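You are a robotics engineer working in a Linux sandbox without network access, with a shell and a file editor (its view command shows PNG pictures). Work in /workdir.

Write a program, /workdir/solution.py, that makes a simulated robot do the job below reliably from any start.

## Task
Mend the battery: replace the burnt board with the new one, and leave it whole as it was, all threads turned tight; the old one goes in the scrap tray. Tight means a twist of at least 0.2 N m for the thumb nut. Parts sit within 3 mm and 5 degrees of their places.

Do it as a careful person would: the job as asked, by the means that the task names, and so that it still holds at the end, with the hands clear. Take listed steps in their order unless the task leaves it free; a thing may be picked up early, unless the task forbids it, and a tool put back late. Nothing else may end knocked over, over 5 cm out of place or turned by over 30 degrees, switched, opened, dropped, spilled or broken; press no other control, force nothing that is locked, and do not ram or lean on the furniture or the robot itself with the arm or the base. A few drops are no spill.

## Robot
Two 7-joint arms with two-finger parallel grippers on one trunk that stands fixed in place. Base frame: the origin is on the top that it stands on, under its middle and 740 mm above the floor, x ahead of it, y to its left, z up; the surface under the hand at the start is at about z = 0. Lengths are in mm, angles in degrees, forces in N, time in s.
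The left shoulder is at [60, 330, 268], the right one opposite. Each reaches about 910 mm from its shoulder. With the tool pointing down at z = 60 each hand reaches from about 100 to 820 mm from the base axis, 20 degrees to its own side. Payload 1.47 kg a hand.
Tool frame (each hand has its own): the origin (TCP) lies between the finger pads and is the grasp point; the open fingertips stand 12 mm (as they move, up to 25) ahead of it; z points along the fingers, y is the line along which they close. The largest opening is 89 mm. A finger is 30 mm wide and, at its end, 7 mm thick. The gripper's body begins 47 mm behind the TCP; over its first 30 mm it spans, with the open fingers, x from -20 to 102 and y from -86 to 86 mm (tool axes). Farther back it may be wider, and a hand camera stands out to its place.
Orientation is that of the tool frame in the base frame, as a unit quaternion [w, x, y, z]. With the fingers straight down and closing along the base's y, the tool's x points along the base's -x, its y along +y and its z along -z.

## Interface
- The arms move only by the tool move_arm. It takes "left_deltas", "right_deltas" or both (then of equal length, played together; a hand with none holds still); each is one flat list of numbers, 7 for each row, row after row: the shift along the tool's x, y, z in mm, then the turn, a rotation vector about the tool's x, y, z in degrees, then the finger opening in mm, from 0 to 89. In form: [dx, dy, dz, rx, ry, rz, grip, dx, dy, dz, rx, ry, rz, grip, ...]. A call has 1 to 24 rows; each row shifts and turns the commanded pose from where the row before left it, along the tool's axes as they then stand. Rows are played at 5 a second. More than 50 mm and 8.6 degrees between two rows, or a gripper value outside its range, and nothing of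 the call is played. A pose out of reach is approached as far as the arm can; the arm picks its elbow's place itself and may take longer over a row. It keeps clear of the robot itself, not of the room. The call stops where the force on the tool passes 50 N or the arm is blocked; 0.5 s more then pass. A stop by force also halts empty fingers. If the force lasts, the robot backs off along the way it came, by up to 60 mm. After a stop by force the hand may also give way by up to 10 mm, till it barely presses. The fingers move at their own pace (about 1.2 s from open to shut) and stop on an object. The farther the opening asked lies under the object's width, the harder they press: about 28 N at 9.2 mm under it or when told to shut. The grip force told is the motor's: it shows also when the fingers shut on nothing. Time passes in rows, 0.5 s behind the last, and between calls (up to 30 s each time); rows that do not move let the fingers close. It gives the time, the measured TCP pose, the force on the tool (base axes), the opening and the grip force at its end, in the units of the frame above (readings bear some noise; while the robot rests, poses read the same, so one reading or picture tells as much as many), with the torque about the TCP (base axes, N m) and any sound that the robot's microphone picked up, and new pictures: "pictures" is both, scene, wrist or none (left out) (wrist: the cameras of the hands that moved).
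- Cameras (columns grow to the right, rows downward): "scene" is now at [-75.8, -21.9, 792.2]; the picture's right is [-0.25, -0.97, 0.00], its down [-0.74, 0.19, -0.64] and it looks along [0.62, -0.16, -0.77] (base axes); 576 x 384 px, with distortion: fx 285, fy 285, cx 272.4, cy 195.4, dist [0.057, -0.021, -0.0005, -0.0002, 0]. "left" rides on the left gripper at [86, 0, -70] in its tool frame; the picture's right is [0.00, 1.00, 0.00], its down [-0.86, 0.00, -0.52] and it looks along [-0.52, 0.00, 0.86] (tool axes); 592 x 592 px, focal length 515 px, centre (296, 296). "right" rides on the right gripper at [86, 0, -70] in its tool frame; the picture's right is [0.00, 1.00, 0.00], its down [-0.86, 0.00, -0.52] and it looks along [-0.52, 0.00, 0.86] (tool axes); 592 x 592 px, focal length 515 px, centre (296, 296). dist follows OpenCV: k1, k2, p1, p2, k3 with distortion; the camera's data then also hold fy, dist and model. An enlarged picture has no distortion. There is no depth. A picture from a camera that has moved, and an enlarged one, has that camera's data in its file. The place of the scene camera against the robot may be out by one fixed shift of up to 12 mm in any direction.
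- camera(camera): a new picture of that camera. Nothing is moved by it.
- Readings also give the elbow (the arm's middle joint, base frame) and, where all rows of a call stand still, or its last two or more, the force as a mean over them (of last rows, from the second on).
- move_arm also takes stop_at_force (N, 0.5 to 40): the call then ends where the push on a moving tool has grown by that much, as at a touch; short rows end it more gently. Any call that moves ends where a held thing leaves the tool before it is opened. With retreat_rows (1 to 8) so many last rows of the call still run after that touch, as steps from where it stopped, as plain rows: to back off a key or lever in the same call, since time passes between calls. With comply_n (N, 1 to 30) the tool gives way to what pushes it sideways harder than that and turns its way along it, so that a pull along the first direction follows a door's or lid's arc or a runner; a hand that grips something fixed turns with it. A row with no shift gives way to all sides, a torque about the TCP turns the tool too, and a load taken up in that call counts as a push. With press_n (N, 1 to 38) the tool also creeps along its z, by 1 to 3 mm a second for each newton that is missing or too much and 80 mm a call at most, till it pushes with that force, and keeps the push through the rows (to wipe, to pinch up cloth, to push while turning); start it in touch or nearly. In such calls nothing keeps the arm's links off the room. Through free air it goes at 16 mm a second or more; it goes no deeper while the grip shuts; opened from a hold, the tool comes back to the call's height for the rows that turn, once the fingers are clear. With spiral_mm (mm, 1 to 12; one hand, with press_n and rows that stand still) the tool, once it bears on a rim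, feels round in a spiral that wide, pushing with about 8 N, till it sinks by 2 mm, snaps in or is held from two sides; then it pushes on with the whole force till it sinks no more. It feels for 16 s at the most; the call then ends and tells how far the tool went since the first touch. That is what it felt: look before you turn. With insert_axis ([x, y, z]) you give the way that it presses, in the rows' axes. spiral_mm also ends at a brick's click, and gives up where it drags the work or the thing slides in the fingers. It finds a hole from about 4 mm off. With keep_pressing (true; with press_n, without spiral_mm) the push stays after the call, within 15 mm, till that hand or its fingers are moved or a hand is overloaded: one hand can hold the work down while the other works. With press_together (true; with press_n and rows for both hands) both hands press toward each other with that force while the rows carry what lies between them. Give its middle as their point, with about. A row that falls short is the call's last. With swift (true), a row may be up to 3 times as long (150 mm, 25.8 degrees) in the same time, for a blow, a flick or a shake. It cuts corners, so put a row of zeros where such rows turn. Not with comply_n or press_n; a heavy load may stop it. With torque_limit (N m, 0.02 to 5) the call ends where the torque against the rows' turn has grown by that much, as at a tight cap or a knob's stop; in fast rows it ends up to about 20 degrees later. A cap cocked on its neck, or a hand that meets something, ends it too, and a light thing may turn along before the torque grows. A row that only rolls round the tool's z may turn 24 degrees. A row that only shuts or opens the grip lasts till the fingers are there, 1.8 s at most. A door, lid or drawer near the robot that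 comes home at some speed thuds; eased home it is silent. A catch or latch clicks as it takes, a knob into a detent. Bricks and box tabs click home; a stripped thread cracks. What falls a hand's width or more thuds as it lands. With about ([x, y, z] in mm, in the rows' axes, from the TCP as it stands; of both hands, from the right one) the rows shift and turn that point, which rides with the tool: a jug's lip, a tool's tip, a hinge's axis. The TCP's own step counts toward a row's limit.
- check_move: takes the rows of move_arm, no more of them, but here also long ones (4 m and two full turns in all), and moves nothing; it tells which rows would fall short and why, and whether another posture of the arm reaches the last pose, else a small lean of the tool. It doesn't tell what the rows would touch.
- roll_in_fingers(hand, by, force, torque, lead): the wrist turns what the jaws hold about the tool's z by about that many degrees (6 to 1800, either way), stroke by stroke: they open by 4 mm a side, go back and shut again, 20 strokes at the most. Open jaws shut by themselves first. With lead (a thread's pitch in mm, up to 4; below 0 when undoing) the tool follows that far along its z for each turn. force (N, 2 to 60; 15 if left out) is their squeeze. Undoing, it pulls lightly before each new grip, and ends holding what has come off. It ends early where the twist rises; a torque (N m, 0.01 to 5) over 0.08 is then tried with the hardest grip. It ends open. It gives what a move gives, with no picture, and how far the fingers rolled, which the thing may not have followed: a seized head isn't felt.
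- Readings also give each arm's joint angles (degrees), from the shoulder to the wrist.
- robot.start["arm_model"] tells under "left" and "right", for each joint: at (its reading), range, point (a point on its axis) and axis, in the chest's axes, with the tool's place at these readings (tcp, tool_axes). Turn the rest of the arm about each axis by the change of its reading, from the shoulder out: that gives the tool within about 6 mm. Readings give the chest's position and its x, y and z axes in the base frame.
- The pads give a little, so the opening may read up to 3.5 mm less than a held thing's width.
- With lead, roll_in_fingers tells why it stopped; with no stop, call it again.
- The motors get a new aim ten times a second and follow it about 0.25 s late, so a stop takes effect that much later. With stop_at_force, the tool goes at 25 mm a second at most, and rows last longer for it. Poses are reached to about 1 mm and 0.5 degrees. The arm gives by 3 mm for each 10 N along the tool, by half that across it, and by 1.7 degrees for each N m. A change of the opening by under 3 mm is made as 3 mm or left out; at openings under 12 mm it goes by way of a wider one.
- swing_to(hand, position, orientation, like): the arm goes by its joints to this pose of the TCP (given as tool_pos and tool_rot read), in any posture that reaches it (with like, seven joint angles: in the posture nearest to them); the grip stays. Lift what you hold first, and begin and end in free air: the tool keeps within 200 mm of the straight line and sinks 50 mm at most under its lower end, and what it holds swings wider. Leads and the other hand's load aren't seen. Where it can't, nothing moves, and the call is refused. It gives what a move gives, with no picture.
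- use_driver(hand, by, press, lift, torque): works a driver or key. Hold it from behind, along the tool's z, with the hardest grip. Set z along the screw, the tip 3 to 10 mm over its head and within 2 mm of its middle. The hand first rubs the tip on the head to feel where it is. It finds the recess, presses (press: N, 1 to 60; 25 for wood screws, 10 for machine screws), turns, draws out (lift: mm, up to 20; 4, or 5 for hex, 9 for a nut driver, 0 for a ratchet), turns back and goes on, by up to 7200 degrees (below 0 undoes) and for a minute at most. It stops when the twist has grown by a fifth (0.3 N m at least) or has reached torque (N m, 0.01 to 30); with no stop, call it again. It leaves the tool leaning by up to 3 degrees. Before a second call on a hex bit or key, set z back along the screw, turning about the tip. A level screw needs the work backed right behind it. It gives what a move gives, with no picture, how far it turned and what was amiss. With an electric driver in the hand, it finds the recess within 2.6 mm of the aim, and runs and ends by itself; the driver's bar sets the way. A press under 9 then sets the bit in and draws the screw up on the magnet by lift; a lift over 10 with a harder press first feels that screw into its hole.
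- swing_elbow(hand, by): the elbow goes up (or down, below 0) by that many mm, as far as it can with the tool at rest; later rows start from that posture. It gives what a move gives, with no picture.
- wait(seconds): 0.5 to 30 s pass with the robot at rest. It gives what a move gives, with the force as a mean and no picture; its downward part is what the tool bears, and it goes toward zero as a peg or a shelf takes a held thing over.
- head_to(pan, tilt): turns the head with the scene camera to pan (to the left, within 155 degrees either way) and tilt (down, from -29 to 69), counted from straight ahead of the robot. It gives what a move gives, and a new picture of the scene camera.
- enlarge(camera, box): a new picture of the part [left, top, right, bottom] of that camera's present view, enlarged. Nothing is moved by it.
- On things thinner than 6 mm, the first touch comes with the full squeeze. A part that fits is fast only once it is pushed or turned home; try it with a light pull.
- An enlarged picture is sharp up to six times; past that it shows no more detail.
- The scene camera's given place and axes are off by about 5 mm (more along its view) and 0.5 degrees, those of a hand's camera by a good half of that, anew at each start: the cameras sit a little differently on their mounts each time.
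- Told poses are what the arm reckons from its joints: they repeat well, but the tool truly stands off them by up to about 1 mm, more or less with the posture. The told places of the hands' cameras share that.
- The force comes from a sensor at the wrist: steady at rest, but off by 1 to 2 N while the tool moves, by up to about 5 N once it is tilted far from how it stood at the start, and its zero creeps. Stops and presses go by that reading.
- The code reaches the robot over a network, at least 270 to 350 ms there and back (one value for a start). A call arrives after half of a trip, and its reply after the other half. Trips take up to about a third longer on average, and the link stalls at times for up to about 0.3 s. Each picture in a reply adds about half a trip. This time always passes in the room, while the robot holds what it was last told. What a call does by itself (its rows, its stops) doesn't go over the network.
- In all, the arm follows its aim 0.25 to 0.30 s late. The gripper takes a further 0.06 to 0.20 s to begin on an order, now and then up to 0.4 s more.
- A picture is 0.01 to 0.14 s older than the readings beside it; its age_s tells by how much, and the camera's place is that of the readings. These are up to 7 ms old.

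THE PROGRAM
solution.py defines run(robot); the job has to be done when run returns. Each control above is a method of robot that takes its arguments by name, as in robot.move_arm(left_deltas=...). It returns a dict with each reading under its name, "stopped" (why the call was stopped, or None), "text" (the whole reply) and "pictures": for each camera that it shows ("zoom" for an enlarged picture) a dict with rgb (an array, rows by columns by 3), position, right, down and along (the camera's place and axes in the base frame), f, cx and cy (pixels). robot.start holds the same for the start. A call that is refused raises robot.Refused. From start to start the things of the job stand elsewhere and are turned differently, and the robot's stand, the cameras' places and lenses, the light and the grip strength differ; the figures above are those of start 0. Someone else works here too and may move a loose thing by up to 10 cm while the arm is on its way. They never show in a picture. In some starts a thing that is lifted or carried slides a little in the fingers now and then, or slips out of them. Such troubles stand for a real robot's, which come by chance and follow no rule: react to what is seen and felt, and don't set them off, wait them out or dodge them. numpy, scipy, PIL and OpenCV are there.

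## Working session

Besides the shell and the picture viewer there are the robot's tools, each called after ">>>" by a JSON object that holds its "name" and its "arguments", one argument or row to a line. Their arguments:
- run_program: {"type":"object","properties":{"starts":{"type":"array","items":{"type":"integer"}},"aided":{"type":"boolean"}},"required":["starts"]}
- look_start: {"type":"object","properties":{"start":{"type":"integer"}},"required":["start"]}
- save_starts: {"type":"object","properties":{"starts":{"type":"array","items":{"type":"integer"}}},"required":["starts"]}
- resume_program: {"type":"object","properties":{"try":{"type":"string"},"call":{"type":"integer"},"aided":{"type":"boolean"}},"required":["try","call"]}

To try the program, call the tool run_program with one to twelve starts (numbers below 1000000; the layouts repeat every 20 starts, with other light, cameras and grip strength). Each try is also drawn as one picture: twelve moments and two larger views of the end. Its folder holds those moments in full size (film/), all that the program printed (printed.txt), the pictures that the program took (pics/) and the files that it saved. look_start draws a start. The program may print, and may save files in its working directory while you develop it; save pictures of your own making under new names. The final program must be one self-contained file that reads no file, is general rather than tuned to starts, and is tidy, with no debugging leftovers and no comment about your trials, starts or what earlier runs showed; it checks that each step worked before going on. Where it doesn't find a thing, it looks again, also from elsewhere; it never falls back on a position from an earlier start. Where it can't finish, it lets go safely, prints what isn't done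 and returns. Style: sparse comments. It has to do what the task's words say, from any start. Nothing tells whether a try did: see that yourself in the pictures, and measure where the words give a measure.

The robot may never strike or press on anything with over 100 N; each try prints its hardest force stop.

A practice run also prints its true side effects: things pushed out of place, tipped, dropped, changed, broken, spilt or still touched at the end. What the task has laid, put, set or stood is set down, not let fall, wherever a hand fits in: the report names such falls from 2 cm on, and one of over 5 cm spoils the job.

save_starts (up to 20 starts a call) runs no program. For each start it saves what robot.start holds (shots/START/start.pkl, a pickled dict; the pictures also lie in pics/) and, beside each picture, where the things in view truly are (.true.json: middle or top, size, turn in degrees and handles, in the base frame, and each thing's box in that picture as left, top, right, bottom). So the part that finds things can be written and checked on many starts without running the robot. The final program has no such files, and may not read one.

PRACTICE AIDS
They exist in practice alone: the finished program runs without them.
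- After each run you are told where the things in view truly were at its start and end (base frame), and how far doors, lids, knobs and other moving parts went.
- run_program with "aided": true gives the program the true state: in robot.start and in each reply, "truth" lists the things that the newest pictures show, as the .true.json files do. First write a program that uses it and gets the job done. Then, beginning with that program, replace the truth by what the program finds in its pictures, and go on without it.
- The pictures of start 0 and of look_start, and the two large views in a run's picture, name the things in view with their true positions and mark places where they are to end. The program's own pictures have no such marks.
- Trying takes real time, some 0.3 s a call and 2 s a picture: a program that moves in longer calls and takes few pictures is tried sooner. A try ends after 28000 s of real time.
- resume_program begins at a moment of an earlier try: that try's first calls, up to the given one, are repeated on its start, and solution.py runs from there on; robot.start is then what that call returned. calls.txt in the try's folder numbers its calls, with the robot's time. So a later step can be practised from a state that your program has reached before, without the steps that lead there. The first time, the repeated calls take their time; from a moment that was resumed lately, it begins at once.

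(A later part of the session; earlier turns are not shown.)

```bash
cd /workdir && ls && cat dev/build.sh && wc -l dev/[a-g]_*.py && ls runs | tail -5
```

```text
__pycache__
dev
pics
runs
shots
solution.py
start0
tmp
#!/bin/bash
# build.sh dev [extra.py] | final
cd /workdir
if [ "$1" = final ]; then cat dev/a_geom.py dev/b_arm.py dev/c_view.py dev/d_shapes.py dev/e_bench.py dev/f_handle.py dev/g_job.py | grep -v '# dbg$' > solution.py
else cat dev/a_geom.py dev/spy.py dev/b_arm.py dev/c_view.py dev/d_shapes.py dev/e_bench.py dev/f_handle.py dev/g_job.py $2 > solution.py; fi
python3 -m py_compile solution.py && wc -l solution.py
  122 dev/a_geom.py
  192 dev/b_arm.py
  107 dev/c_view.py
  222 dev/d_shapes.py
  283 dev/e_bench.py
  461 dev/f_handle.py
  344 dev/g_job.py
 1731 total
040_start301
040_start307
040_start314
040_start332
040_start402
```

```bash
cd /workdir && cat dev/a_geom.py dev/b_arm.py
```

```text
"""Replace the burnt board of the scooter pack and close the pack again."""
import contextlib
import copy
import itertools
from collections import namedtuple
from functools import cache, partial
from operator import itemgetter

import cv2
import numpy as np
from scipy import ndimage
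from scipy.optimize import least_squares
from scipy.spatial.transform import Rotation

X, Y, Z = np.eye(3)
by_cost = itemgetter(0)


class Trouble(Exception):
    """A step cannot be finished."""


class Bump(Trouble):
    """An arm has met something in what was thought to be free air."""


class Missing(Trouble):
    """A thing is not where it was thought to be."""

    def __init__(self, thing):
        super().__init__(f"the {thing.name} is not to be found")
        self.thing = thing


# ---------------------------------------------------------------- geometry

def pose(p=(0, 0, 0), turn=(0, 0, 0)):
    """Rigid transform from a shift in mm and a rotation vector in degrees."""
    T = np.eye(4)
    T[:3, :3] = Rotation.from_rotvec(np.array(turn, float), degrees=True).as_matrix()
    T[:3, 3] = p
    return T


def flat(x, y, z, yaw):
    return pose((x, y, z), (0, 0, yaw))


def inv(T):
    return np.linalg.inv(T)


def apply(T, points):
    return np.asarray(points) @ T[:3, :3].T + T[:3, 3]


def raised(T, dz):
    return pose((0, 0, dz)) @ T


def backed(T, distance):
    return T @ pose((0, 0, -distance))


def at_height(T, z):
    return raised(T, z - T[2, 3])


def turn_of(T):
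    return Rotation.from_matrix(T[:3, :3]).as_rotvec(degrees=True)


def yaw_of(T):
    return np.degrees(np.arctan2(T[1, 0], T[0, 0]))


def tilt_of(T):
    return np.degrees(np.arccos(min(1.0, abs(T[2, 2]))))


def wrap(angle):
    return (angle + 180) % 360 - 180


def norm(v):
    return np.linalg.norm(v, axis=-1)


def unit(v):
    return v / norm(v)[..., None]


def apart(A, B):
    """Distance and angle between two poses."""
    D = inv(A) @ B
    return norm(D[:3, 3]), norm(turn_of(D))


def line(A, B, step=40.0, turn=8.0):
    """Poses on the straight way from A (left out) to B."""
    spin = turn_of(inv(A) @ B)
    n = int(max(1, np.ceil(norm(B[:3, 3] - A[:3, 3]) / step), np.ceil(norm(spin) / turn)))
    poses = []
    for t in np.arange(1, n + 1) / n:
        T = A @ pose(turn=spin * t)
        T[:3, 3] = A[:3, 3] + t * (B[:3, 3] - A[:3, 3])
        poses.append(T)
    return poses


def through(start, stations, step=40.0):
    return [T for A, B in zip([start] + stations, stations) if max(apart(A, B)) > 0.01 for T in line(A, B, step)]


def nearest(poses, T):
    return min(poses, key=lambda other: norm(other[:3, 3] - T[:3, 3]))


def lattice(xs, ys, zs):
    return np.array(list(itertools.product(xs, ys, zs)), float)


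# ---------------------------------------------------------------- arms

TIP = 24.5  # fingertips ahead of the TCP at a narrow opening
FINGER_HALF = 15.0
WRIST_BACK, WRIST_OFFSET = 247.0, 76.0
REACH = (152.0, 643.0)  # from the shoulder to the wrist centre
ROLL_STEP = 23.9
WIDE, AJAR = 89.0, 60.0
FELL_SHORT = "it fell short"


def grip_pose(turn, height, lean=0.0, shift=0.0):
    """Tool pose in a thing's frame, with the fingers' lowest edge at this height. Leaning lifts the camera."""
    corner = FINGER_HALF * np.sin(np.radians(lean))
    return backed(pose(turn=(0, 0, turn)) @ pose((corner + shift, 0, height + abs(corner)), (180, 0, 0))
                  @ pose(turn=(0, lean, 0)), TIP)


class Arm:
    """One arm. `tool` is its measured pose, `aim` the commanded one, `grip` how it holds `held`."""

    def __init__(self, robot, side):
        self.robot, self.side = robot, side
        self.sign = 1 if side == "left" else -1
        self.shoulder = np.add(robot.start["chest position"], robot.start["arm_model"][side]["point"][0])
        self.mount = np.eye(4)
        self.held = self.grip = None
        self.read(robot.start)
        self.aim = self.first_tool = self.tool
        self.opening = WIDE

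    def read(self, reply):
        w, x, y, z = reply[self.side + "_tool_rot"]
        self.tool = pose(reply[self.side + "_tool_pos"], Rotation.from_quat([x, y, z, w]).as_rotvec(degrees=True))
        self.force = np.array(reply[self.side + "_force"])
        self.twist = reply[self.side + "_moment"][2]
        self.gap = reply[self.side + "_finger_gap"]
        self.joints = reply[self.side + "_joint angles"]
        self.elbow = np.array(reply[self.side + "_elbow"])

    def check_hold(self):
        thing = self.held
        if thing:
            thing.pose = self.tool @ inv(self.grip.pose)
            if self.gap < self.grip.width - 4:
                self.held = None
                raise Missing(thing)

    def look(self):
        reply = self.robot.move_arm(**self.rows([self.aim], [self.opening]), pictures="wrist")
        self.read(reply)
        self.check_hold()
        return View(reply["pictures"][self.side], self)

    def outward(self, p, axis):
        v = p - WRIST_BACK * axis - self.shoulder
        return unit(v - (v @ axis) * axis)

    def stretch(self, T):
        p, axis = T[:3, 3], T[:3, 2]
        return norm(p - WRIST_BACK * axis - WRIST_OFFSET * self.outward(p, axis) - self.shoulder)

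    def roll(self, T):
        """Angle of the last joint about the tool's z, with the elbow up."""
        out = self.outward(T[:3, 3], T[:3, 2])
        return np.degrees(np.arctan2(np.cross(out, T[:3, 0]) @ T[:3, 2], out @ T[:3, 0]))

    def present_roll(self):
        joint = -self.sign * self.joints[6]
        return joint + wrap(self.roll(self.aim) - joint)

    def posed(self, p, roll, axis=-Z):
        p = np.asarray(p, float)
        out = self.outward(p, axis)
        T = pose(p)
        T[:3, :3] = np.column_stack([out, np.cross(axis, out), axis])
        return T @ pose(turn=(0, 0, roll))

    def sweep(self, start, roll, goal, bend):
        """Stations that keep the last joint within its range; with bend 1 they circle the shoulder."""
        a, b = start[:3, 3] - self.shoulder, goal[:3, 3] - self.shoulder
        bearing = np.arctan2(a[1], a[0])
        swing = np.radians(wrap(np.degrees(np.arctan2(b[1], b[0]) - bearing)))
        count = int(np.clip(max(norm(b - a) / 70, abs(self.roll(goal) - roll) / 32), 0, 7)) + 1
        stations = []
        for t in np.arange(1, count + 1) / count:
            straight = a + t * (b - a)
            radius, angle = (1 - t) * norm(a[:2]) + t * norm(b[:2]), bearing + t * swing
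            circling = np.array([radius * np.cos(angle), radius * np.sin(angle), straight[2]])
            stations.append(self.posed(self.shoulder + straight + bend * (circling - straight),
                                       (1 - t) * roll + t * self.roll(goal),
                                       unit((1 - t) * start[:3, 2] + t * goal[:3, 2])))
        return stations

    def reckon(self, joints):
        """The tool's pose at these joint angles."""
        model, T = self.robot.start["arm_model"][self.side], np.eye(4)
        points = np.add(model["point"], self.robot.start["chest position"])
        for point, axis, angle in zip(points, np.array(model["axis"]), np.subtract(joints, model["at"])):
            T = T @ pose(point, axis * angle) @ pose(-point)
        return T @ self.first_tool

    def tuck(self):
        """Draw the hand up and in by the forearm and the wrist alone, so that the elbow stays where it is."""
        def sprawl(joints):
            T = self.reckon(joints)
            p = T[:3, 3] - self.shoulder
            return np.hypot(norm(p[:2]) - 250, p[2] - 330) + tilt_of(T)

        q = self.joints
        postures = [[*q[:3], elbow, q[4], wrist, q[6]] for elbow in range(35, 120, 5) for wrist in range(90, 170, 10)]
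        for joints in sorted(postures, key=sprawl)[:24:4]:
            T = self.reckon(joints)
            x, y, z, w = Rotation.from_matrix(T[:3, :3]).as_quat().tolist()
            with contextlib.suppress(self.robot.Refused):
                self.read(self.robot.swing_to(hand=self.side, position=T[:3, 3].tolist(), orientation=[w, x, y, z],
                                              like=joints))
                self.aim = self.tool
                return

    def lift_elbow(self):
        """The elbow wanders aside as the hand turns; bring it back up."""
        across = unit(np.cross(Z, backed(self.tool, WRIST_BACK)[:3, 3] - self.shoulder))
        if abs((self.elbow - self.shoulder) @ across) > 100:
            with contextlib.suppress(self.robot.Refused):
                self.read(self.robot.swing_elbow(hand=self.side, by=300))

    def rows(self, poses, openings):
        rows = []
        for last, T, opening in zip([self.aim] + poses, poses, openings):
            D = inv(last) @ T
            rows += [*D[:3, 3], *turn_of(D), opening]
        return {self.side + "_deltas": [round(float(v), 4) for v in rows]}

    def can_follow(self, stations):
        picks = np.unique(np.linspace(0, len(stations) - 1, 24).round().astype(int))
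        try:
            reply = self.robot.check_move(**self.rows([stations[i] for i in picks], [self.opening] * 24))
        except self.robot.Refused:
            return False
        return "fall short" not in reply["text"]

    def play(self, poses, openings=None, **options):
        """Follow the poses, one a row. Returns why the arm stopped early, or None."""
        openings = openings or [self.opening] * len(poses)
        for i in range(0, len(poses), 24):
            start, part = self.aim, poses[i:i + 24]
            reply = self.robot.move_arm(**self.rows(part, openings[i:]), **options)
            self.read(reply)
            self.aim, self.opening = part[-1], openings[i + len(part) - 1]
            stopped = reply["stopped"] or (apart(self.tool, self.aim)[0] > 12 and FELL_SHORT)
            if stopped or "out of reach" in reply["text"]:
                on_line = stopped and "row's line" in stopped
                self.aim = nearest(through(start, part, 0.1), self.tool) if on_line else self.tool
            self.check_hold()
            if stopped:
                return stopped
        return None

    def follow(self, stations):
        """Pass the stations in free air and come to rest at the last. Back off from what it meets."""
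        poses = [self.aim] + through(self.aim, stations)
        stopped = self.play(poses[1:] + stations[-1:])
        if stopped:
            reached = np.argmin([sum(apart(T, self.tool)) for T in poses])
            if "left the tool" in stopped:  # no obstacle; this may be told a call after the fingers have shown it
                self.rest()
                return self.follow(poses[reached:])
            if stopped != FELL_SHORT:
                self.play(through(self.aim, poses[max(0, reached - 2):max(1, reached)][::-1]))
            raise Bump(f"the {self.side} arm was stopped ({stopped})")

    def settle(self, T):
        """Come to rest at T, and make up for what the joints lag behind."""
        self.follow([T])
        for _ in range(3):
            shift, turn = apart(self.tool, T)
            if shift > 0.5 or turn > 0.4:
                self.follow([T @ inv(self.tool) @ self.aim])

    def feel(self, T, step=1.5, force=4):
        """Move to T in short rows. Returns whether a touch ended it."""
        return bool(self.play(line(self.aim, T, step), stop_at_force=force))

    def rest(self, rows=2):
        self.play([self.aim] * rows)

    def fingers(self, opening):
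        self.opening = opening
        self.rest(1)
```

```bash
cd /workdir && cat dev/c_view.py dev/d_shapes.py
```

```text
# ---------------------------------------------------------------- pictures

def ramp(value, low, high):
    return np.clip((value - low) / (high - low), 0, 1)


class View:
    """One picture with its camera, its colour classes and what the fingers hide."""

    def __init__(self, picture, arm=None):
        self.told = pose(picture["position"])
        self.told[:3, :3] = Rotation.from_matrix(
            np.column_stack([picture[k] for k in ("right", "down", "along")])).as_matrix()
        self.arm = arm
        if arm:
            self.tool, self.gap = arm.tool, arm.gap
        self.focal = np.array([picture["f"], picture.get("fy", picture["f"])])
        self.middle = np.array([picture["cx"], picture["cy"]]) - 0.5
        self.dist = picture.get("dist", np.zeros(5))
        self.rgb = cv2.GaussianBlur(np.float32(picture["rgb"]), (0, 0), 0.6)
        self.layers = self.classify()
        self.layers["covered"] = np.zeros(self.rgb.shape[:2], np.float32)
        self.layers["roof"] = np.full(self.rgb.shape[:2], -1000, np.float32)

    def classify(self):
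        r, g, b = np.moveaxis(self.rgb, 2, 0) + 4
        top, low = np.maximum(np.maximum(r, g), b), np.minimum(np.minimum(r, g), b)
        green = ramp((g - np.maximum(r, (r + 3 * b) / 4)) / top, 0.08, 0.16) * ramp(top, 30, 45)
        level = np.median(g[green > 0.9]) if (green > 0.9).mean() > 0.03 else 115.0
        plain = 1 - ramp((top - low) / top, 0.2, 0.32)
        return {
            "green": green,
            "yellow": (ramp((np.minimum(r, g) - b) / top, 0.12, 0.25)
                       * ramp(g / r, 0.55, 0.65) * ramp(r / g, 0.85, 0.95)),
            "blue": ramp((b - g) / top, 0.06, 0.16) * ramp((b - r) / top, 0.1, 0.2),
            "red": ramp((r - g) / top, 0.3, 0.45) * ramp((b - g) / top, -0.16, -0.1),
            "grey": plain * ramp(g / level, 0.8, 1.0),
            "light": g / level,
            "warm": cv2.morphologyEx(((r + g) / 2 - b) / level, cv2.MORPH_CLOSE, np.ones((5, 5))),
            "bluish": (b - g) / level,
            "reddish": (r - g) / level,
            "slate": -(abs(r - g) + g / 2) / level,
        }

    @property
    def camera(self):
        return self.told @ self.arm.mount if self.arm else self.told

    def project(self, points):
        p = apply(inv(self.camera), points)
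        xy = p[..., :2] / np.maximum(p[..., 2:], 1.0)
        rr = np.minimum((xy ** 2).sum(-1, keepdims=True), 2.0)
        return xy * (1 + self.dist[0] * rr + self.dist[1] * rr ** 2) * self.focal + self.middle

    def shadow(self, points, margin):
        """The pixels that the body spanned by the points takes up, with a margin that may be below 0."""
        mask = np.zeros_like(self.layers["covered"])
        ahead = apply(inv(self.camera), points)[:, 2] > 10
        if ahead.any():
            outline = cv2.convexHull(np.int32(self.project(points[ahead]).clip(-9999, 9999)))
            cv2.fillConvexPoly(mask, outline, 1.0)
            cv2.polylines(mask, [outline], True, float(margin > 0), 2 * abs(margin))
        return mask

    def changed(self, **layers):
        view = copy.copy(self)
        view.layers = dict(self.layers, **layers)
        return view

    def behind(self, points):
        return self.changed(covered=np.maximum(self.layers["covered"], self.shadow(points, 4)))

    def under(self, roof, opening):
        """This view without what lies beneath a level roof, unless it shows through the opening."""
        hides = self.shadow(roof, 4) > self.shadow(opening, -4)
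        return self.changed(roof=np.where(hides, roof[0, 2] - 4, self.layers["roof"]))

    def without_label(self, corners):
        """This view with a yellow label dulled, but not what lies on it."""
        inside = (self.shadow(corners, 6) > 0) & (self.layers["yellow"] > 0.1)
        if inside.sum() < 20:
            return self
        paper = np.uint8(inside & (norm(self.rgb - np.median(self.rgb[inside], axis=0)) < 45))
        rest = 1 - cv2.dilate(cv2.morphologyEx(paper, cv2.MORPH_CLOSE, np.ones((9, 9))), np.ones((2, 2)))
        return self.changed(yellow=self.layers["yellow"] * rest, warm=self.layers["warm"] * rest)

    def in_sight(self, points, margin=2):
        pixels = self.project(points)
        seen = (pixels >= margin).all(-1) & (pixels <= np.array(self.rgb.shape[1::-1]) - 1 - margin).all(-1)
        seen &= (self.read("covered", pixels) < 0.5) & (self.read("roof", pixels) < points[..., 2])
        if self.arm:
            eye = apply(inv(self.tool), self.camera[:3, 3])
            ray = apply(inv(self.tool), points) - eye
            ahead, across = np.maximum(ray[..., 2], 1e-3), np.maximum(-ray[..., 0], 1e-3)
            enters = (eye[0] - FINGER_HALF - 3) / across
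            leaves = np.minimum(np.minimum((eye[0] + FINGER_HALF + 3) / across, (TIP + 1 - eye[2]) / ahead), 1)
            between = abs(eye[1] + leaves * ray[..., 1]) < self.gap / 2 - 2
            beside = abs(eye[1] + enters * ray[..., 1]) > self.gap / 2 + 17 - 0.3 * (eye[2] + enters * ahead)
            seen &= (leaves < enters) | between | beside
        return seen

    def read(self, layer, pixels):
        if layer.startswith("not "):
            return 1 - self.read(layer[4:], pixels)
        return ndimage.map_coordinates(self.layers[layer], [pixels[..., 1], pixels[..., 0]], order=1, mode="nearest")


# ---------------------------------------------------------------- shapes

# A patch is a level set of points that should show one colour. A rim is the edge of a face, across
# which a layer of the picture falls; where the side wall shows beside the face, it is sought `drop`
# lower, or not at all. Bumps are parts that stand up and may hide a rim.
Patch = namedtuple("Patch", "colour weight points")
Rim = namedtuple("Rim", "layer drop points normals up", defaults=[Z])
Shape = namedtuple("Shape", "symmetry patches rims bumps", defaults=[()])


def patch(colour, weight, xs, ys, z):
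    return Patch(colour, weight, lattice(xs, ys, [z]))


def rectangle(x, y, length, width, z, step=4.0):
    points, normals = [], []
    for normal, along, out, span in ((X, Y, length, width), (Y, X, width, length)):
        for sign, t in itertools.product((-1, 1), np.linspace(-0.45, 0.45, max(2, int(span / step)))):
            points.append((x, y, z) + sign * normal * out / 2 + along * span * t)
            normals.append(sign * normal)
    return np.array(points), np.array(normals)


def circle(x, y, radius, z, count, hole=False):
    angles = np.arange(count) * 2 * np.pi / count
    spokes = np.column_stack([np.cos(angles), np.sin(angles), np.zeros(count)])
    return (x, y, z) + radius * spokes, -spokes if hole else spokes


def border(colour, weight, length, width, z, step):
    return Patch(colour, weight, rectangle(0, 0, length, width, z, step)[0])


def moved(rims, T):
    return [Rim(layer, drop, apply(T, points), normals @ T[:3, :3].T, T[:3, :3] @ up)
            for layer, drop, points, normals, up in rims]


PACK_TOP, HATCH_TOP, STUD_TOP, BOARD_SEAT, TRAY_FLOOR = 68.0, 72.0, 80.0, 50.0, 4.0
BAY_X, STUDS_X = 30.0, (-40.0, 100.0)
PACK_ROOF = lattice((-130, 130), (-45, 45), [PACK_TOP])
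BAY_MOUTH = lattice((BAY_X - 51, BAY_X + 51), (-29, 29), [PACK_TOP])
LABEL = lattice((-123.6, -64.8), (-25.3, 25.3), [PACK_TOP])
LEAFLET_SLOPE = np.tan(np.radians(30))

NUT = Shape(0, [
    Patch("yellow", 2, circle(0, 0, 8.5, 15, 12)[0]),
    Patch("not yellow", 1, circle(0, 0, 24, 8, 16)[0]),
], [
    Rim("warm", None, *circle(0, 0, 12.3, 15, 48)),
    Rim("light", 0, *circle(0, 0, 3.2, 15, 24, hole=True)),
])
HELD_NUT = NUT._replace(rims=[Rim("warm", 0, *circle(0, 0, 12.0, 15, 48)), NUT.rims[1]])
UPTURNED_NUT = NUT._replace(rims=[Rim("warm", None, *circle(0, 0, 12.3, 10.8, 48)), NUT.rims[1]])
STANDING_NUT = Shape(360, [
    patch("yellow", 1, (-3, 0, 3), (-3, 3), 25),
    patch("yellow", 1, (-3, 3), (-9, 9), 21.5),
    patch("yellow", 1, [7.7], (-3, 0, 3), 19.5),
    patch("not yellow", 1, [-8], (-3, 0, 3), 21),
    patch("not yellow", 1, (-8.5, 8.5), (-10, 10), 20),
    NUT.patches[1],
], moved([
    Rim("warm", None, *circle(0, 0, 12.5, 5.3, 48)),
    Rim("warm", None, *circle(0, 0, 12.5, -5.3, 48), -Z),
    Rim("warm", None, *circle(0, 0, 7.2, -9.7, 24), -Z),
    Rim("light", 0, *circle(0, 0, 3.2, 5.3, 16, hole=True)),
    Rim("light", 0, *circle(0, 0, 3.2, -9.7, 16, hole=True), -Z),
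], pose((0, 0, 12.7), (0, -90, 0))) + [
    Rim("warm", 0, lattice(range(-4, 5, 2), [13.2 * side], [15]), np.tile(side * Y, (5, 1))) for side in (-1, 1)
])
HATCH = Shape(180, [
    border("grey", 2, 160, 66, 4, 12),
    patch("grey", 1, (-50, -40, 40, 50), (-18, 0, 18), 4),
    border("not grey", 3, 180, 85, 2, 12),
], [
    Rim("light", None, *rectangle(0, 0, 170.3, 76.3, 4)),
    Rim("light", 0, *circle(-70, 0, 3.9, 4, 16, hole=True)),
    Rim("light", 0, *circle(70, 0, 3.9, 4, 16, hole=True)),
])
BOARD = Shape(360, [
    border("blue", 2, 86, 44, 2, 10),
    patch("yellow", 1, (38, 42), (7, 13, 19), 8),
    border("not blue", 2, 112, 68, 0, 10),
], [
    Rim("bluish", 2, *rectangle(0, 0, 96, 52, 2, 2.5)),
    Rim("bluish", 0, *circle(-40, 16, 2.6, 2, 10, hole=True)),
    Rim("bluish", 0, *circle(40, -8, 2.6, 2, 10, hole=True)),
], [lattice((-15, 15), (-9, 9), (2, 16)), lattice((35, 45), (3, 25), (2, 9))])
NEW_BOARD = BOARD._replace(patches=BOARD.patches + [
    patch("grey", 0.7, (-10, 0, 10), (-5.2, -1.7, 1.7, 5.2), 16), border("not red", 0.7, 124, 80, 0, 20)])
BURNT_BOARD = BOARD._replace(patches=BOARD.patches + [patch("not grey", 0.7, (-10, 0, 10), (-5.2, 1.7, 5.2), 16)])
TRAY = Shape(180, [
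    border("red", 2, 146, 96, 28, 12),
    border("not red", 1, 182, 132, 15, 12),
], [
    Rim("reddish", None, *rectangle(0, 0, 160, 110, 29)),
])
PACK = Shape(360, [], [
    Rim("warm", 0, *rectangle(-94.2, 0, 58.8, 50.6, PACK_TOP, 2.5)),
    Rim("slate", None, *rectangle(0, 0, 259.8, 89.8, PACK_TOP)),
])
CLOSED_PACK = Shape(360, [
    patch("yellow", 2, (-113, -93, -73), (-17, 0, 17), PACK_TOP),
    patch("not yellow", 1, (-113, -93, -73), (-37, 37), PACK_TOP),
    patch("yellow", 1, np.add.outer(STUDS_X, (-6, 6)).ravel(), (-6, 6), 87),
    patch("grey", 2, np.arange(-15, 80, 15), (-28, -18, 18, 28), HATCH_TOP),
    border("green", 2, 380, 220, 0, 30),
], PACK.rims + moved(HATCH.rims[:1], pose((BAY_X, 0, PACK_TOP)))
   + [rim for x in STUDS_X for rim in moved(NUT.rims, pose((x, 0, HATCH_TOP)))])
OPEN_PACK = Shape(360, [], PACK.rims + [Rim("warm", 0, *rectangle(BAY_X + 54, 0, 6.4, 40.3, PACK_TOP, 2.0))])
LEAFLET = Shape(360, [
    patch("green", 3, np.arange(-200, 201, 25), (-108, -125), 0),
    patch("green", 2, (-240, -222, 222, 240), (-105, -90, -70), 0),
    patch("grey", 2, np.arange(-200, 201, 25), [-96 + 12 * LEAFLET_SLOPE], 12),
    patch("not green", 1, np.arange(-195, 196, 65), [-96 + 45 * LEAFLET_SLOPE], 45),
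    patch("not green", 2, np.arange(-195, 196, 65), [-96 + 245 * LEAFLET_SLOPE], 245),
    patch("yellow", 1, (-175, -168, -38, -30), [-96 + 76 * LEAFLET_SLOPE], 76),
    patch("yellow", 0.5, (87, 97), [-96 + 58 * LEAFLET_SLOPE], 58),
], [])


# ---------------------------------------------------------------- finding and measuring

def evidence(views, colour, points):
    """+1 where the points show this colour, -1 where they don't, 0 where no view has them."""
    seen = [view.in_sight(points) for view in views]
    votes = np.array([(2 * view.read(colour, view.project(points)) - 1) * s for view, s in zip(views, seen)])
    mean = votes.sum(0) / np.maximum(np.sum(seen, axis=0), 1)
    mat = {"green": 1, "not green": -1}.get(colour, 0)
    return np.where((mat * votes).max(0) > 0.8, mat, mean)  # mat that one view shows may be hidden in the others


def likeness(shape, views, T):
    return np.average([evidence(views, p.colour, apply(T, p.points)).mean() for p in shape.patches],
                      weights=[p.weight for p in shape.patches])


def search(shape, views, centre, radius, z=0.0, step=4.0, within=None, yaws=None):
    """The most likely level pose at height z around centre, and its likeness from -1 to 1."""
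    pad = int(max(norm(p.points[:, :2]).max() for p in shape.patches) / step) + 2
    inner = 2 * int(radius / step) + 1
    axis = (np.arange(inner + 2 * pad) - pad - inner // 2) * step
    grid = np.stack(np.meshgrid(centre[0] + axis, centre[1] + axis, [z], indexing="ij"), -1)[:, :, 0]
    maps = [np.float32(evidence(views, p.colour, grid + Z * p.points[0, 2]) * p.weight / len(p.points))
            for p in shape.patches]
    barred = 0 if within is None else 100 * ~within(grid[pad:-pad, pad:-pad])
    best, turn = (-np.inf, None), min(10.0, np.degrees(2.0 / pad))
    for yaw in np.arange(*(yaws or (0, max(shape.symmetry, 1))), turn):
        total = np.zeros((inner, inner), np.float32)
        for votes, p in zip(maps, shape.patches):
            for i, j, _ in np.rint(apply(flat(0, 0, 0, yaw), p.points) / step).astype(int) + pad:
                total += votes[i:i + inner, j:j + inner]
        total = cv2.GaussianBlur(total, (0, 0), 0.7) - barred
        i, j = np.unravel_index(total.argmax(), total.shape)
        if total[i, j] > best[0]:
            best = total[i, j], flat(*grid[i + pad, j + pad], yaw)
    return best[1], likeness(shape, views, best[1])


def edge_points(view, T, rim, reach):
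    """Rim points, the pixels where they are seen, the direction across the edge, and how many were due."""
    to_eye = unit(apply(inv(T), view.camera[:3, 3]) - rim.points)
    face, wall = to_eye @ rim.up > 0.15, (to_eye * rim.normals).sum(1) > 0
    points = rim.points - np.outer(wall, rim.up) * (rim.drop or 0)
    due = view.in_sight(apply(T, points), reach + 2) & view.in_sight(apply(T, points + 1.5 * rim.normals))
    due &= face != wall if rim.drop is None else face
    points, normals = points[due], rim.normals[due]
    pixels = view.project(apply(T, points))
    along, outward = np.cross(rim.up, normals), normals + rim.up * (rim.drop is None)
    across = unit(view.project(apply(T, points + 0.1 * along)) - pixels)[:, ::-1] * (1, -1)
    across *= np.sign(((view.project(apply(T, points + 0.1 * outward)) - pixels) * across).sum(1))[:, None]
    offsets = np.arange(-reach - 2, reach + 2.1, 0.5)
    profile = view.read(rim.layer, pixels[:, None] + offsets[:, None] * across[:, None])
    fall, offsets = profile[:, :-4] - profile[:, 4:], offsets[2:-2]
    peak = (fall * (1 - 0.4 * (offsets / (reach + 1)) ** 2))[:, 2:-2].argmax(1) + 2
    near = peak[:, None] + np.arange(-2, 3)
    top = np.take_along_axis(fall, near, 1)
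    weights = np.maximum(top - top.min(1, keepdims=True), 1e-6)
    found = pixels + across * ((weights * offsets[near]).sum(1) / weights.sum(1))[:, None]
    clear = (top[:, 2] > 0.08) & (top[:, 2] >= top[:, [0, 4]].max(1))
    return points[clear], found[clear], across[clear], len(points)


def fit(shape, views, start, play, reaches=(12, 7, 4, 3), mount_play=None):
    """Refine a pose on the edges. Returns it with the share of edge points that agree.

    play is how far the pose may be off: mm along and degrees about its x, y, z.
    With mount_play the mounting of the views' hand camera is refined as well.
    """
    scale = np.array([*play, *(mount_play or ())], float)
    arm = views[0].arm
    mount = arm and arm.mount

    def placed(x):
        change = x * scale
        if mount_play:
            arm.mount = mount @ pose(change[6:9], change[9:])
        return start @ pose(change[:3], change[3:6])

    def misses(x):
        T = placed(x)
        return np.concatenate([((view.project(apply(T, points)) - found) * across).sum(1)
                               for view, points, found, across in matches])

    def cost(x):
        miss = misses(x)
        return np.concatenate([np.sign(miss) * np.sqrt(np.log1p((miss / width) ** 2)), x])

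    x = np.zeros(len(scale))
    for reach in reaches:
        matches, due, width = [], 0, reach / 4
        T = placed(x)
        for view in views:
            for bump in shape.bumps:
                view = view.behind(apply(T, bump))
            points, found, across, counts = zip(*[edge_points(view, T, rim, reach) for rim in shape.rims])
            matches.append((view, np.vstack(points), np.vstack(found), np.vstack(across)))
            due += sum(counts)
        x = least_squares(cost, x, max_nfev=12).x
    return placed(x), (abs(misses(x)) < 1.5).sum() / max(due, 20)
```

```bash
cd /workdir && cat dev/e_bench.py
```

```text
# ---------------------------------------------------------------- the bench and what is on it

class Grip(namedtuple("Grip", "cost pose width opening tipped", defaults=[None])):
    """A tool pose in a thing's frame. To turn a fallen thing over, it is set down in the pose `tipped`."""

    @property
    def release(self):
        return self if self.tipped is None else self._replace(pose=self.tipped, tipped=None)


def nut_grip(cost, T, release_lean=None):
    return Grip(cost, T, 25.2, 36.0, None if release_lean is None else grip_pose(0, 1.0, release_lean))


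NUT_GRIPS = [nut_grip(0, grip_pose(turn, 2.5)) for turn in range(0, 360, 30)]
HATCH_GRIPS = [Grip(0, grip_pose(turn, 6), 11.9, 28.0) for turn in (0, 180)]
SPARE_HATCH_GRIPS = [Grip(cost + lean / 15, grip_pose(turn + half, height, lean), width, width + 10)
                     for turn, height, width, cost in ((0, 6, 11.9, 0), (0, 12, 11.9, 1), (90, 6, 49.8, 1))
                     for half in (0, 180) for lean in (0, 20, 40)]
BOARD_GRIPS = [Grip(max(lean / 15, -lean / 8) + cost, grip_pose(turn, 4, lean), width, width + 7)
               for turn, width, cost in ((0, 18.0, 0), (180, 18.0, 0), (90, 29.0, 2), (270, 29.0, 2))
               for lean in (0, -15, 15, -25, 25, 35, 45)]


@cache
def hand(opening):
    """Points on the gripper's linkage, its camera and the wrist, in the tool's frame."""
    sides = np.array((-1, 1))
    return np.vstack([lattice((-20, 20), sides * (20 + opening / 2), [-25]),
                      lattice((-20, 20), sides * (36 + 0.44 * opening), [-36]),
                      lattice((-20, 20), sides * (53 + 0.37 * opening), (-47, -77)),
                      lattice((50, 75, 102), (-35, 0, 35), (-47, -80, -110))]
                     + [circle(0, 0, 48, z, 8)[0] for z in range(-77, -300, -40)])


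def laden_hand(load, grip):
    fingers = lattice((-FINGER_HALF, FINGER_HALF), (-60, -30, 0, 30, 60), [TIP])
    return np.vstack([hand(WIDE), fingers] + ([apply(inv(grip.pose), load.hull)] if load else []))


CELL = 10.0
GROUND = lattice(np.arange(-300, 1200, CELL), np.arange(-900, 900, CELL), [0]).reshape(150, 180, 3)


def on_ground(values, points):
    cells = (points - GROUND[0, 0])[..., :2] / CELL
    return ndimage.map_coordinates(np.float32(values), np.moveaxis(cells, -1, 0), order=1)


# A lie is one way in which a thing can rest. Its grips take a thing to its place, or, if it has fallen
# over, tip it a step toward the first lie. The spare grips only fetch it out of a tight corner.
Lie = namedtuple("Lie", "shape grips held_shape spare_grips", defaults=[(), None, ()])
LEANING_GRIPS = [nut_grip(lean / 15, grip_pose(turn, 2, lean)) for turn in range(0, 360, 30) for lean in (20, 40)]
NUT_LIES = (
    Lie(NUT, NUT_GRIPS, HELD_NUT, NUT_GRIPS + LEANING_GRIPS),
    Lie(UPTURNED_NUT, [nut_grip(0, grip_pose(turn, 1.8, 57, -2.4), -25) for turn in range(0, 360, 30)],
        spare_grips=NUT_GRIPS + LEANING_GRIPS),
    Lie(STANDING_NUT, [nut_grip(0, grip_pose(0, 2, 35), -20), nut_grip(0.5, grip_pose(180, 4, 0, 5), 50),
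                       nut_grip(1, grip_pose(180, 2.5, -20, 3), 30)],
        spare_grips=[Grip(abs(lean) / 20, pose(2 * X) @ grip_pose(turn, 3, lean), width, width + 11)
                     for turn, width in ((0, 25.2), (180, 25.2), (90, 14.5), (270, 14.5))
                     for lean in (0, -20, 20, 40)]),
)


class Thing:
    """Something on the bench. Its bulk is made up of blocks, each given as x, length, width and height."""

    def __init__(self, name, size, *lies, blocks=None):
        self.name, self.lies, self.lie = name, lies, lies[0]
        self.half = np.array(size) / 2
        self.blocks = np.array(blocks or [(0, *size)])
        self.hull = lattice(np.linspace(-1, 1, 5), (-1, 0, 1), (0, 2)) * self.half
        self.pose = None
        self.fitters = []  # the arms that may handle it in the pack
        self.failures = []  # tool poses at which it wasn't got

    @property
    def shape(self):
        return self.lie.shape

    @property
    def fallen(self):
        return self.lie is not self.lies[0]

    def distance(self, points):
        halves = self.blocks[:, 1:] / 2
        excess = abs(apply(inv(self.pose), points)[..., None, :] - self.blocks[:, :1] * X - halves * Z) - halves
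        return (norm(np.maximum(excess, 0)) + np.minimum(excess.max(-1), 0)).min(-1)

    def adopt(self, T, lie=None):
        """Take a measured pose; of the poses that look alike, the one nearest to the last."""
        self.lie = lie or self.lies[0]
        symmetry = self.shape.symmetry
        if not symmetry:
            T = T @ pose(turn=(0, 0, -yaw_of(T)))
        elif self.pose is not None:
            T = T @ pose(turn=(0, 0, round(wrap(yaw_of(self.pose) - yaw_of(T)) / symmetry) * symmetry))
        self.pose = T


class Leaflet(Thing):
    def __init__(self, *args):
        super().__init__(*args)
        self.hull[:, 1] = np.maximum(self.hull[:, 1], self.hull[:, 2] * LEAFLET_SLOPE - self.half[1])

    def distance(self, points):
        x, y, z = np.moveaxis(apply(inv(self.pose), points), -1, 0)
        front = (z * LEAFLET_SLOPE - self.half[1] - y) / np.hypot(1, LEAFLET_SLOPE)
        return np.max([front, abs(x) - self.half[0], y - self.half[1], z - 2 * self.half[2]], axis=0) - 10


class Goal(namedtuple("Goal", "cost base local")):
    """A place for a thing, in the frame of its base; without a base it is on the bench."""

    @property
    def pose(self):
        return self.base.pose @ self.local if self.base else self.local


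class Bench:
    def __init__(self, arms):
        self.arms = arms
        self.pack = Thing("pack", (262, 92, STUD_TOP), Lie(CLOSED_PACK), blocks=[
            (0, 262, 92, PACK_TOP), (BAY_X, 160, 24, STUD_TOP), (0, 280, 116, 26), (0, 316, 114, 8)])
        self.tray = Thing("scrap tray", (160, 110, 30), Lie(TRAY))
        self.leaflet = Leaflet("leaflet", (420, 193, 265), Lie(LEAFLET))
        self.hatch = Thing("hatch", (170, 76, 21), Lie(HATCH, HATCH_GRIPS, HATCH, SPARE_HATCH_GRIPS),
                           blocks=[(0, 170, 76, 4), (0, 54, 20, 21)])
        self.nuts = [Thing("thumb nut", (26, 26, 15), *NUT_LIES) for _ in STUDS_X]
        self.studs = dict(zip(self.nuts, STUDS_X))
        self.old = Thing("burnt board", (96, 52, 16), Lie(BURNT_BOARD, BOARD_GRIPS, BOARD))
        self.new = Thing("new board", (96, 52, 16), Lie(NEW_BOARD, BOARD_GRIPS, BOARD))
        self.plates = [self.hatch, self.old, self.new]
        self.things = [self.pack, self.tray, self.leaflet] + self.plates + self.nuts
        self.free = np.zeros(GROUND.shape[:2], bool)
        self.extent = ~self.free
        self.back = np.inf
        self.headroom = 12.0  # kept when crossing over things; it grows with each bump

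    def map(self, views):
        """Note the bare mat, its extent, and its back edge, where the bench's frame stands."""
        self.free |= evidence(views, "green", GROUND) > 0.8
        parts = ndimage.label(ndimage.binary_opening(self.free))[0]
        mat = np.isin(parts, parts[(self.pack.distance(GROUND) < 120) & (parts > 0)])
        outline = cv2.convexHull(np.int32(np.argwhere(mat.T)))
        self.extent = ndimage.binary_dilation(cv2.fillConvexPoly(np.uint8(mat), outline, 1), iterations=4)
        self.back = apply(inv(self.pack.pose), GROUND[mat])[:, 1].max()

    def could_hold(self, thing, points):
        return (on_ground(self.extent, points) > 0.5) & (self.to_robot(points) > thing.half[1] - 40)

    def likely_yaws(self, thing):
        """The leaflet faces the front of the bench; other things may lie any way round."""
        return (yaw_of(self.pack.pose) - 50, yaw_of(self.pack.pose) + 50) if thing is self.leaflet else None

    def to_back(self, points):
        return self.back - apply(inv(self.pack.pose), points)[..., 1]

    def to_things(self, points, without=None):
        return np.min([t.distance(points) for t in self.things if t is not without and t.pose is not None], axis=0)

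    def to_robot(self, points):
        posts = [np.zeros(2)] + [arm.shoulder[:2] for arm in self.arms]
        return np.min([norm(points[..., :2] - post) - 65 for post in posts], axis=0)

    def room(self, points, without=None):
        return min(points[..., 2].min(), self.to_things(points, without).min(), self.to_back(points).min())

    def over_pack(self, points):
        return (abs(apply(inv(self.pack.pose), points)[..., :2]) < (135, 50)).all(-1)

    def levels(self, thing):
        """Heights at which a thing may have come to rest."""
        if thing in self.nuts:
            return [0.0, PACK_TOP, HATCH_TOP, STUD_TOP]
        return [0.0, BOARD_SEAT, PACK_TOP, STUD_TOP] if thing in self.plates else [0.0]

    def has_level(self, thing, z, points):
        """Where a thing may rest at this height."""
        place = abs(apply(inv(self.pack.pose @ pose(BAY_X * X)), points)[..., :2])
        if z == BOARD_SEAT:
            return (place < (55, 32)).all(-1)
        if thing in self.nuts and z == STUD_TOP:
            return norm(place - (STUDS_X[1] - BAY_X, 0)) < 9
        if thing in self.nuts and z >= PACK_TOP:
            return self.over_pack(points) & ((place < self.hatch.half[:2]).all(-1) == (z == HATCH_TOP))
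        return self.over_pack(points) == (z >= PACK_TOP)

    def level_under(self, thing):
        """Height of the surface that a thing lies on."""
        p = thing.pose[:3, 3]
        if thing is not self.tray and self.tray.distance(at_height(thing.pose, 15)[:3, 3]) < -5:
            return TRAY_FLOOR
        levels = [z for z in self.levels(thing) if self.has_level(thing, z, p)]
        return min(levels, key=lambda z: abs(z - p[2]), default=0)

    def on_stud(self, thing):
        x, y, _ = apply(inv(self.pack.pose), thing.pose[:3, 3])
        return not thing.fallen and np.hypot(x - self.studs.get(thing, np.inf), y) < 4

    def in_tray(self, thing):
        points = apply(inv(self.tray.pose) @ thing.pose, thing.hull)
        return (abs(points) < (*self.tray.half[:2], TRAY_FLOOR + 2 * thing.half[2] + 4)).all()

    def lies_aside(self, thing):
        points = apply(thing.pose, thing.hull)
        return (not thing.fallen and points[:, 2].max() < 2 * thing.half[2] + 2
                and self.to_things(points, thing).min() > 20)

    def unmistakable(self, thing, view):
        """The view without the other things that show this one's colours."""
        if thing in self.nuts:
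            view = view.without_label(apply(self.pack.pose, LABEL))
            boards = [board for board in (self.old, self.new) if not self.over_pack(board.pose[:3, 3])]
            others = self.nuts + boards + [self.leaflet]
        else:
            others = {self.old: [self.new], self.new: [self.old], self.hatch: [self.leaflet]}.get(thing, [])
        for other in others:
            if other is not thing and other.pose is not None:
                view = view.behind(apply(other.pose, other.hull))
        return view

    def spots(self, thing, count=400):
        """Bare places on the mat for a thing; the roomy ones near the pack cost least."""
        spare = np.min([self.to_things(GROUND + 5 * Z, thing), self.to_robot(GROUND) - 10,
                        CELL * ndimage.distance_transform_edt(self.free) + 5], axis=0)
        cells = GROUND[::2, ::2][spare[::2, ::2] > thing.half[1] + 15]
        found, wanted = [], 100 if thing.fallen else 50
        for yaw in yaw_of(self.pack.pose) + np.arange(0, 360, 30 if thing.shape.symmetry else 90):
            least = on_ground(spare, cells[:, None] + apply(flat(0, 0, 0, yaw), thing.hull)).min(1)
            costs = norm(cells - self.pack.pose[:3, 3]) / 150 + np.maximum(0, wanted - least) / 25
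            found += [(cost, p, yaw) for cost, p in zip(costs[least > 15], cells[least > 15])]
        return [Goal(cost, None, flat(*p, yaw)) for cost, p, yaw in sorted(found, key=by_cost)[:count]]

    def occupied(self, thing, T, view):
        points = apply(T, lattice(np.linspace(-1, 1, 9), np.linspace(-1, 1, 5), [0]) * (thing.half + 10))
        return (evidence([view], "green", points) < -0.5).sum() > 4

    def block(self, T):
        self.free &= norm(GROUND - T[:3, 3]) > 30

    def strain(self, arm, T, thing=None, opening=AJAR):
        """How awkward a tool pose is for the arm; infinite where it is out of the question."""
        stretch, roll = arm.stretch(T), abs(arm.roll(T))
        if not REACH[0] < stretch < REACH[1] or roll > 168:
            return np.inf
        body = apply(T, hand(opening))
        room = self.room(body, thing)
        to_mast = norm(np.linspace(arm.shoulder, backed(T, WRIST_BACK)[:3, 3], 20)[:, :2]).min()
        if room < 3 or to_mast < 70:
            return np.inf
        return (max(0, 190 - stretch, stretch - 610) + max(0, roll - 130) + 2 * max(0, 25 - room)
                + max(0, 30 - self.to_robot(body).min()) + max(0, 130 - to_mast)) / 15

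    def cramp(self, thing, grip):
        """How likely the open fingers are to land on something next to the thing."""
        T = thing.pose @ grip.pose
        faces = np.outer((-1, 1), np.add((0, 10), grip.opening / 2)).ravel()
        fingers = apply(T, lattice((-FINGER_HALF, FINGER_HALF), faces, (0, TIP)))
        gap = min(other.distance(fingers).min() for other in self.things
                  if other is not thing and other.pose is not None and other.distance(thing.pose[:3, 3] + Z) > 0)
        return max(0, 5 - gap) + 6 * (gap < 0) + 4 * sum(sum(apart(T, failure)) < 20 for failure in thing.failures)

    def routes(self, arm, start, roll, goal, load=None, grip=None):
        """Ways from start to goal that keep the hand and its load off everything known, the lowest first."""
        body = laden_hand(load, grip)
        margin = min(20, *[self.room(apply(T, body), load) - 1 for T in (start, goal)])
        least = min(REACH[0], arm.stretch(start) - 5)
        low, high = sorted((start[2, 3], goal[2, 3]))
        for z in sorted({max(low, z) for z in (min(high, 150), 150, 210, 270, 350, high)}):
            above = [at_height(T, max(z, T[2, 3])) for T in (start, goal)]
            for bend in (0.5, 0, 1):
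                stations = [above[0]] + arm.sweep(above[0], roll, above[1], bend) + [goal]
                poses = through(start, stations) or [goal]
                points = np.array([apply(T, body) for T in poses])
                crossing = np.array([apply(T, body) for T in through(above[0], stations[1:-1], 20) or [goal]])
                if (all(least < arm.stretch(T) < REACH[1] for T in poses) and self.room(points, load) > margin
                        and self.room(crossing, load) > self.headroom
                        and (not load or self.to_robot(points[:, -len(load.hull):]).min() > 5)):
                    yield stations
```

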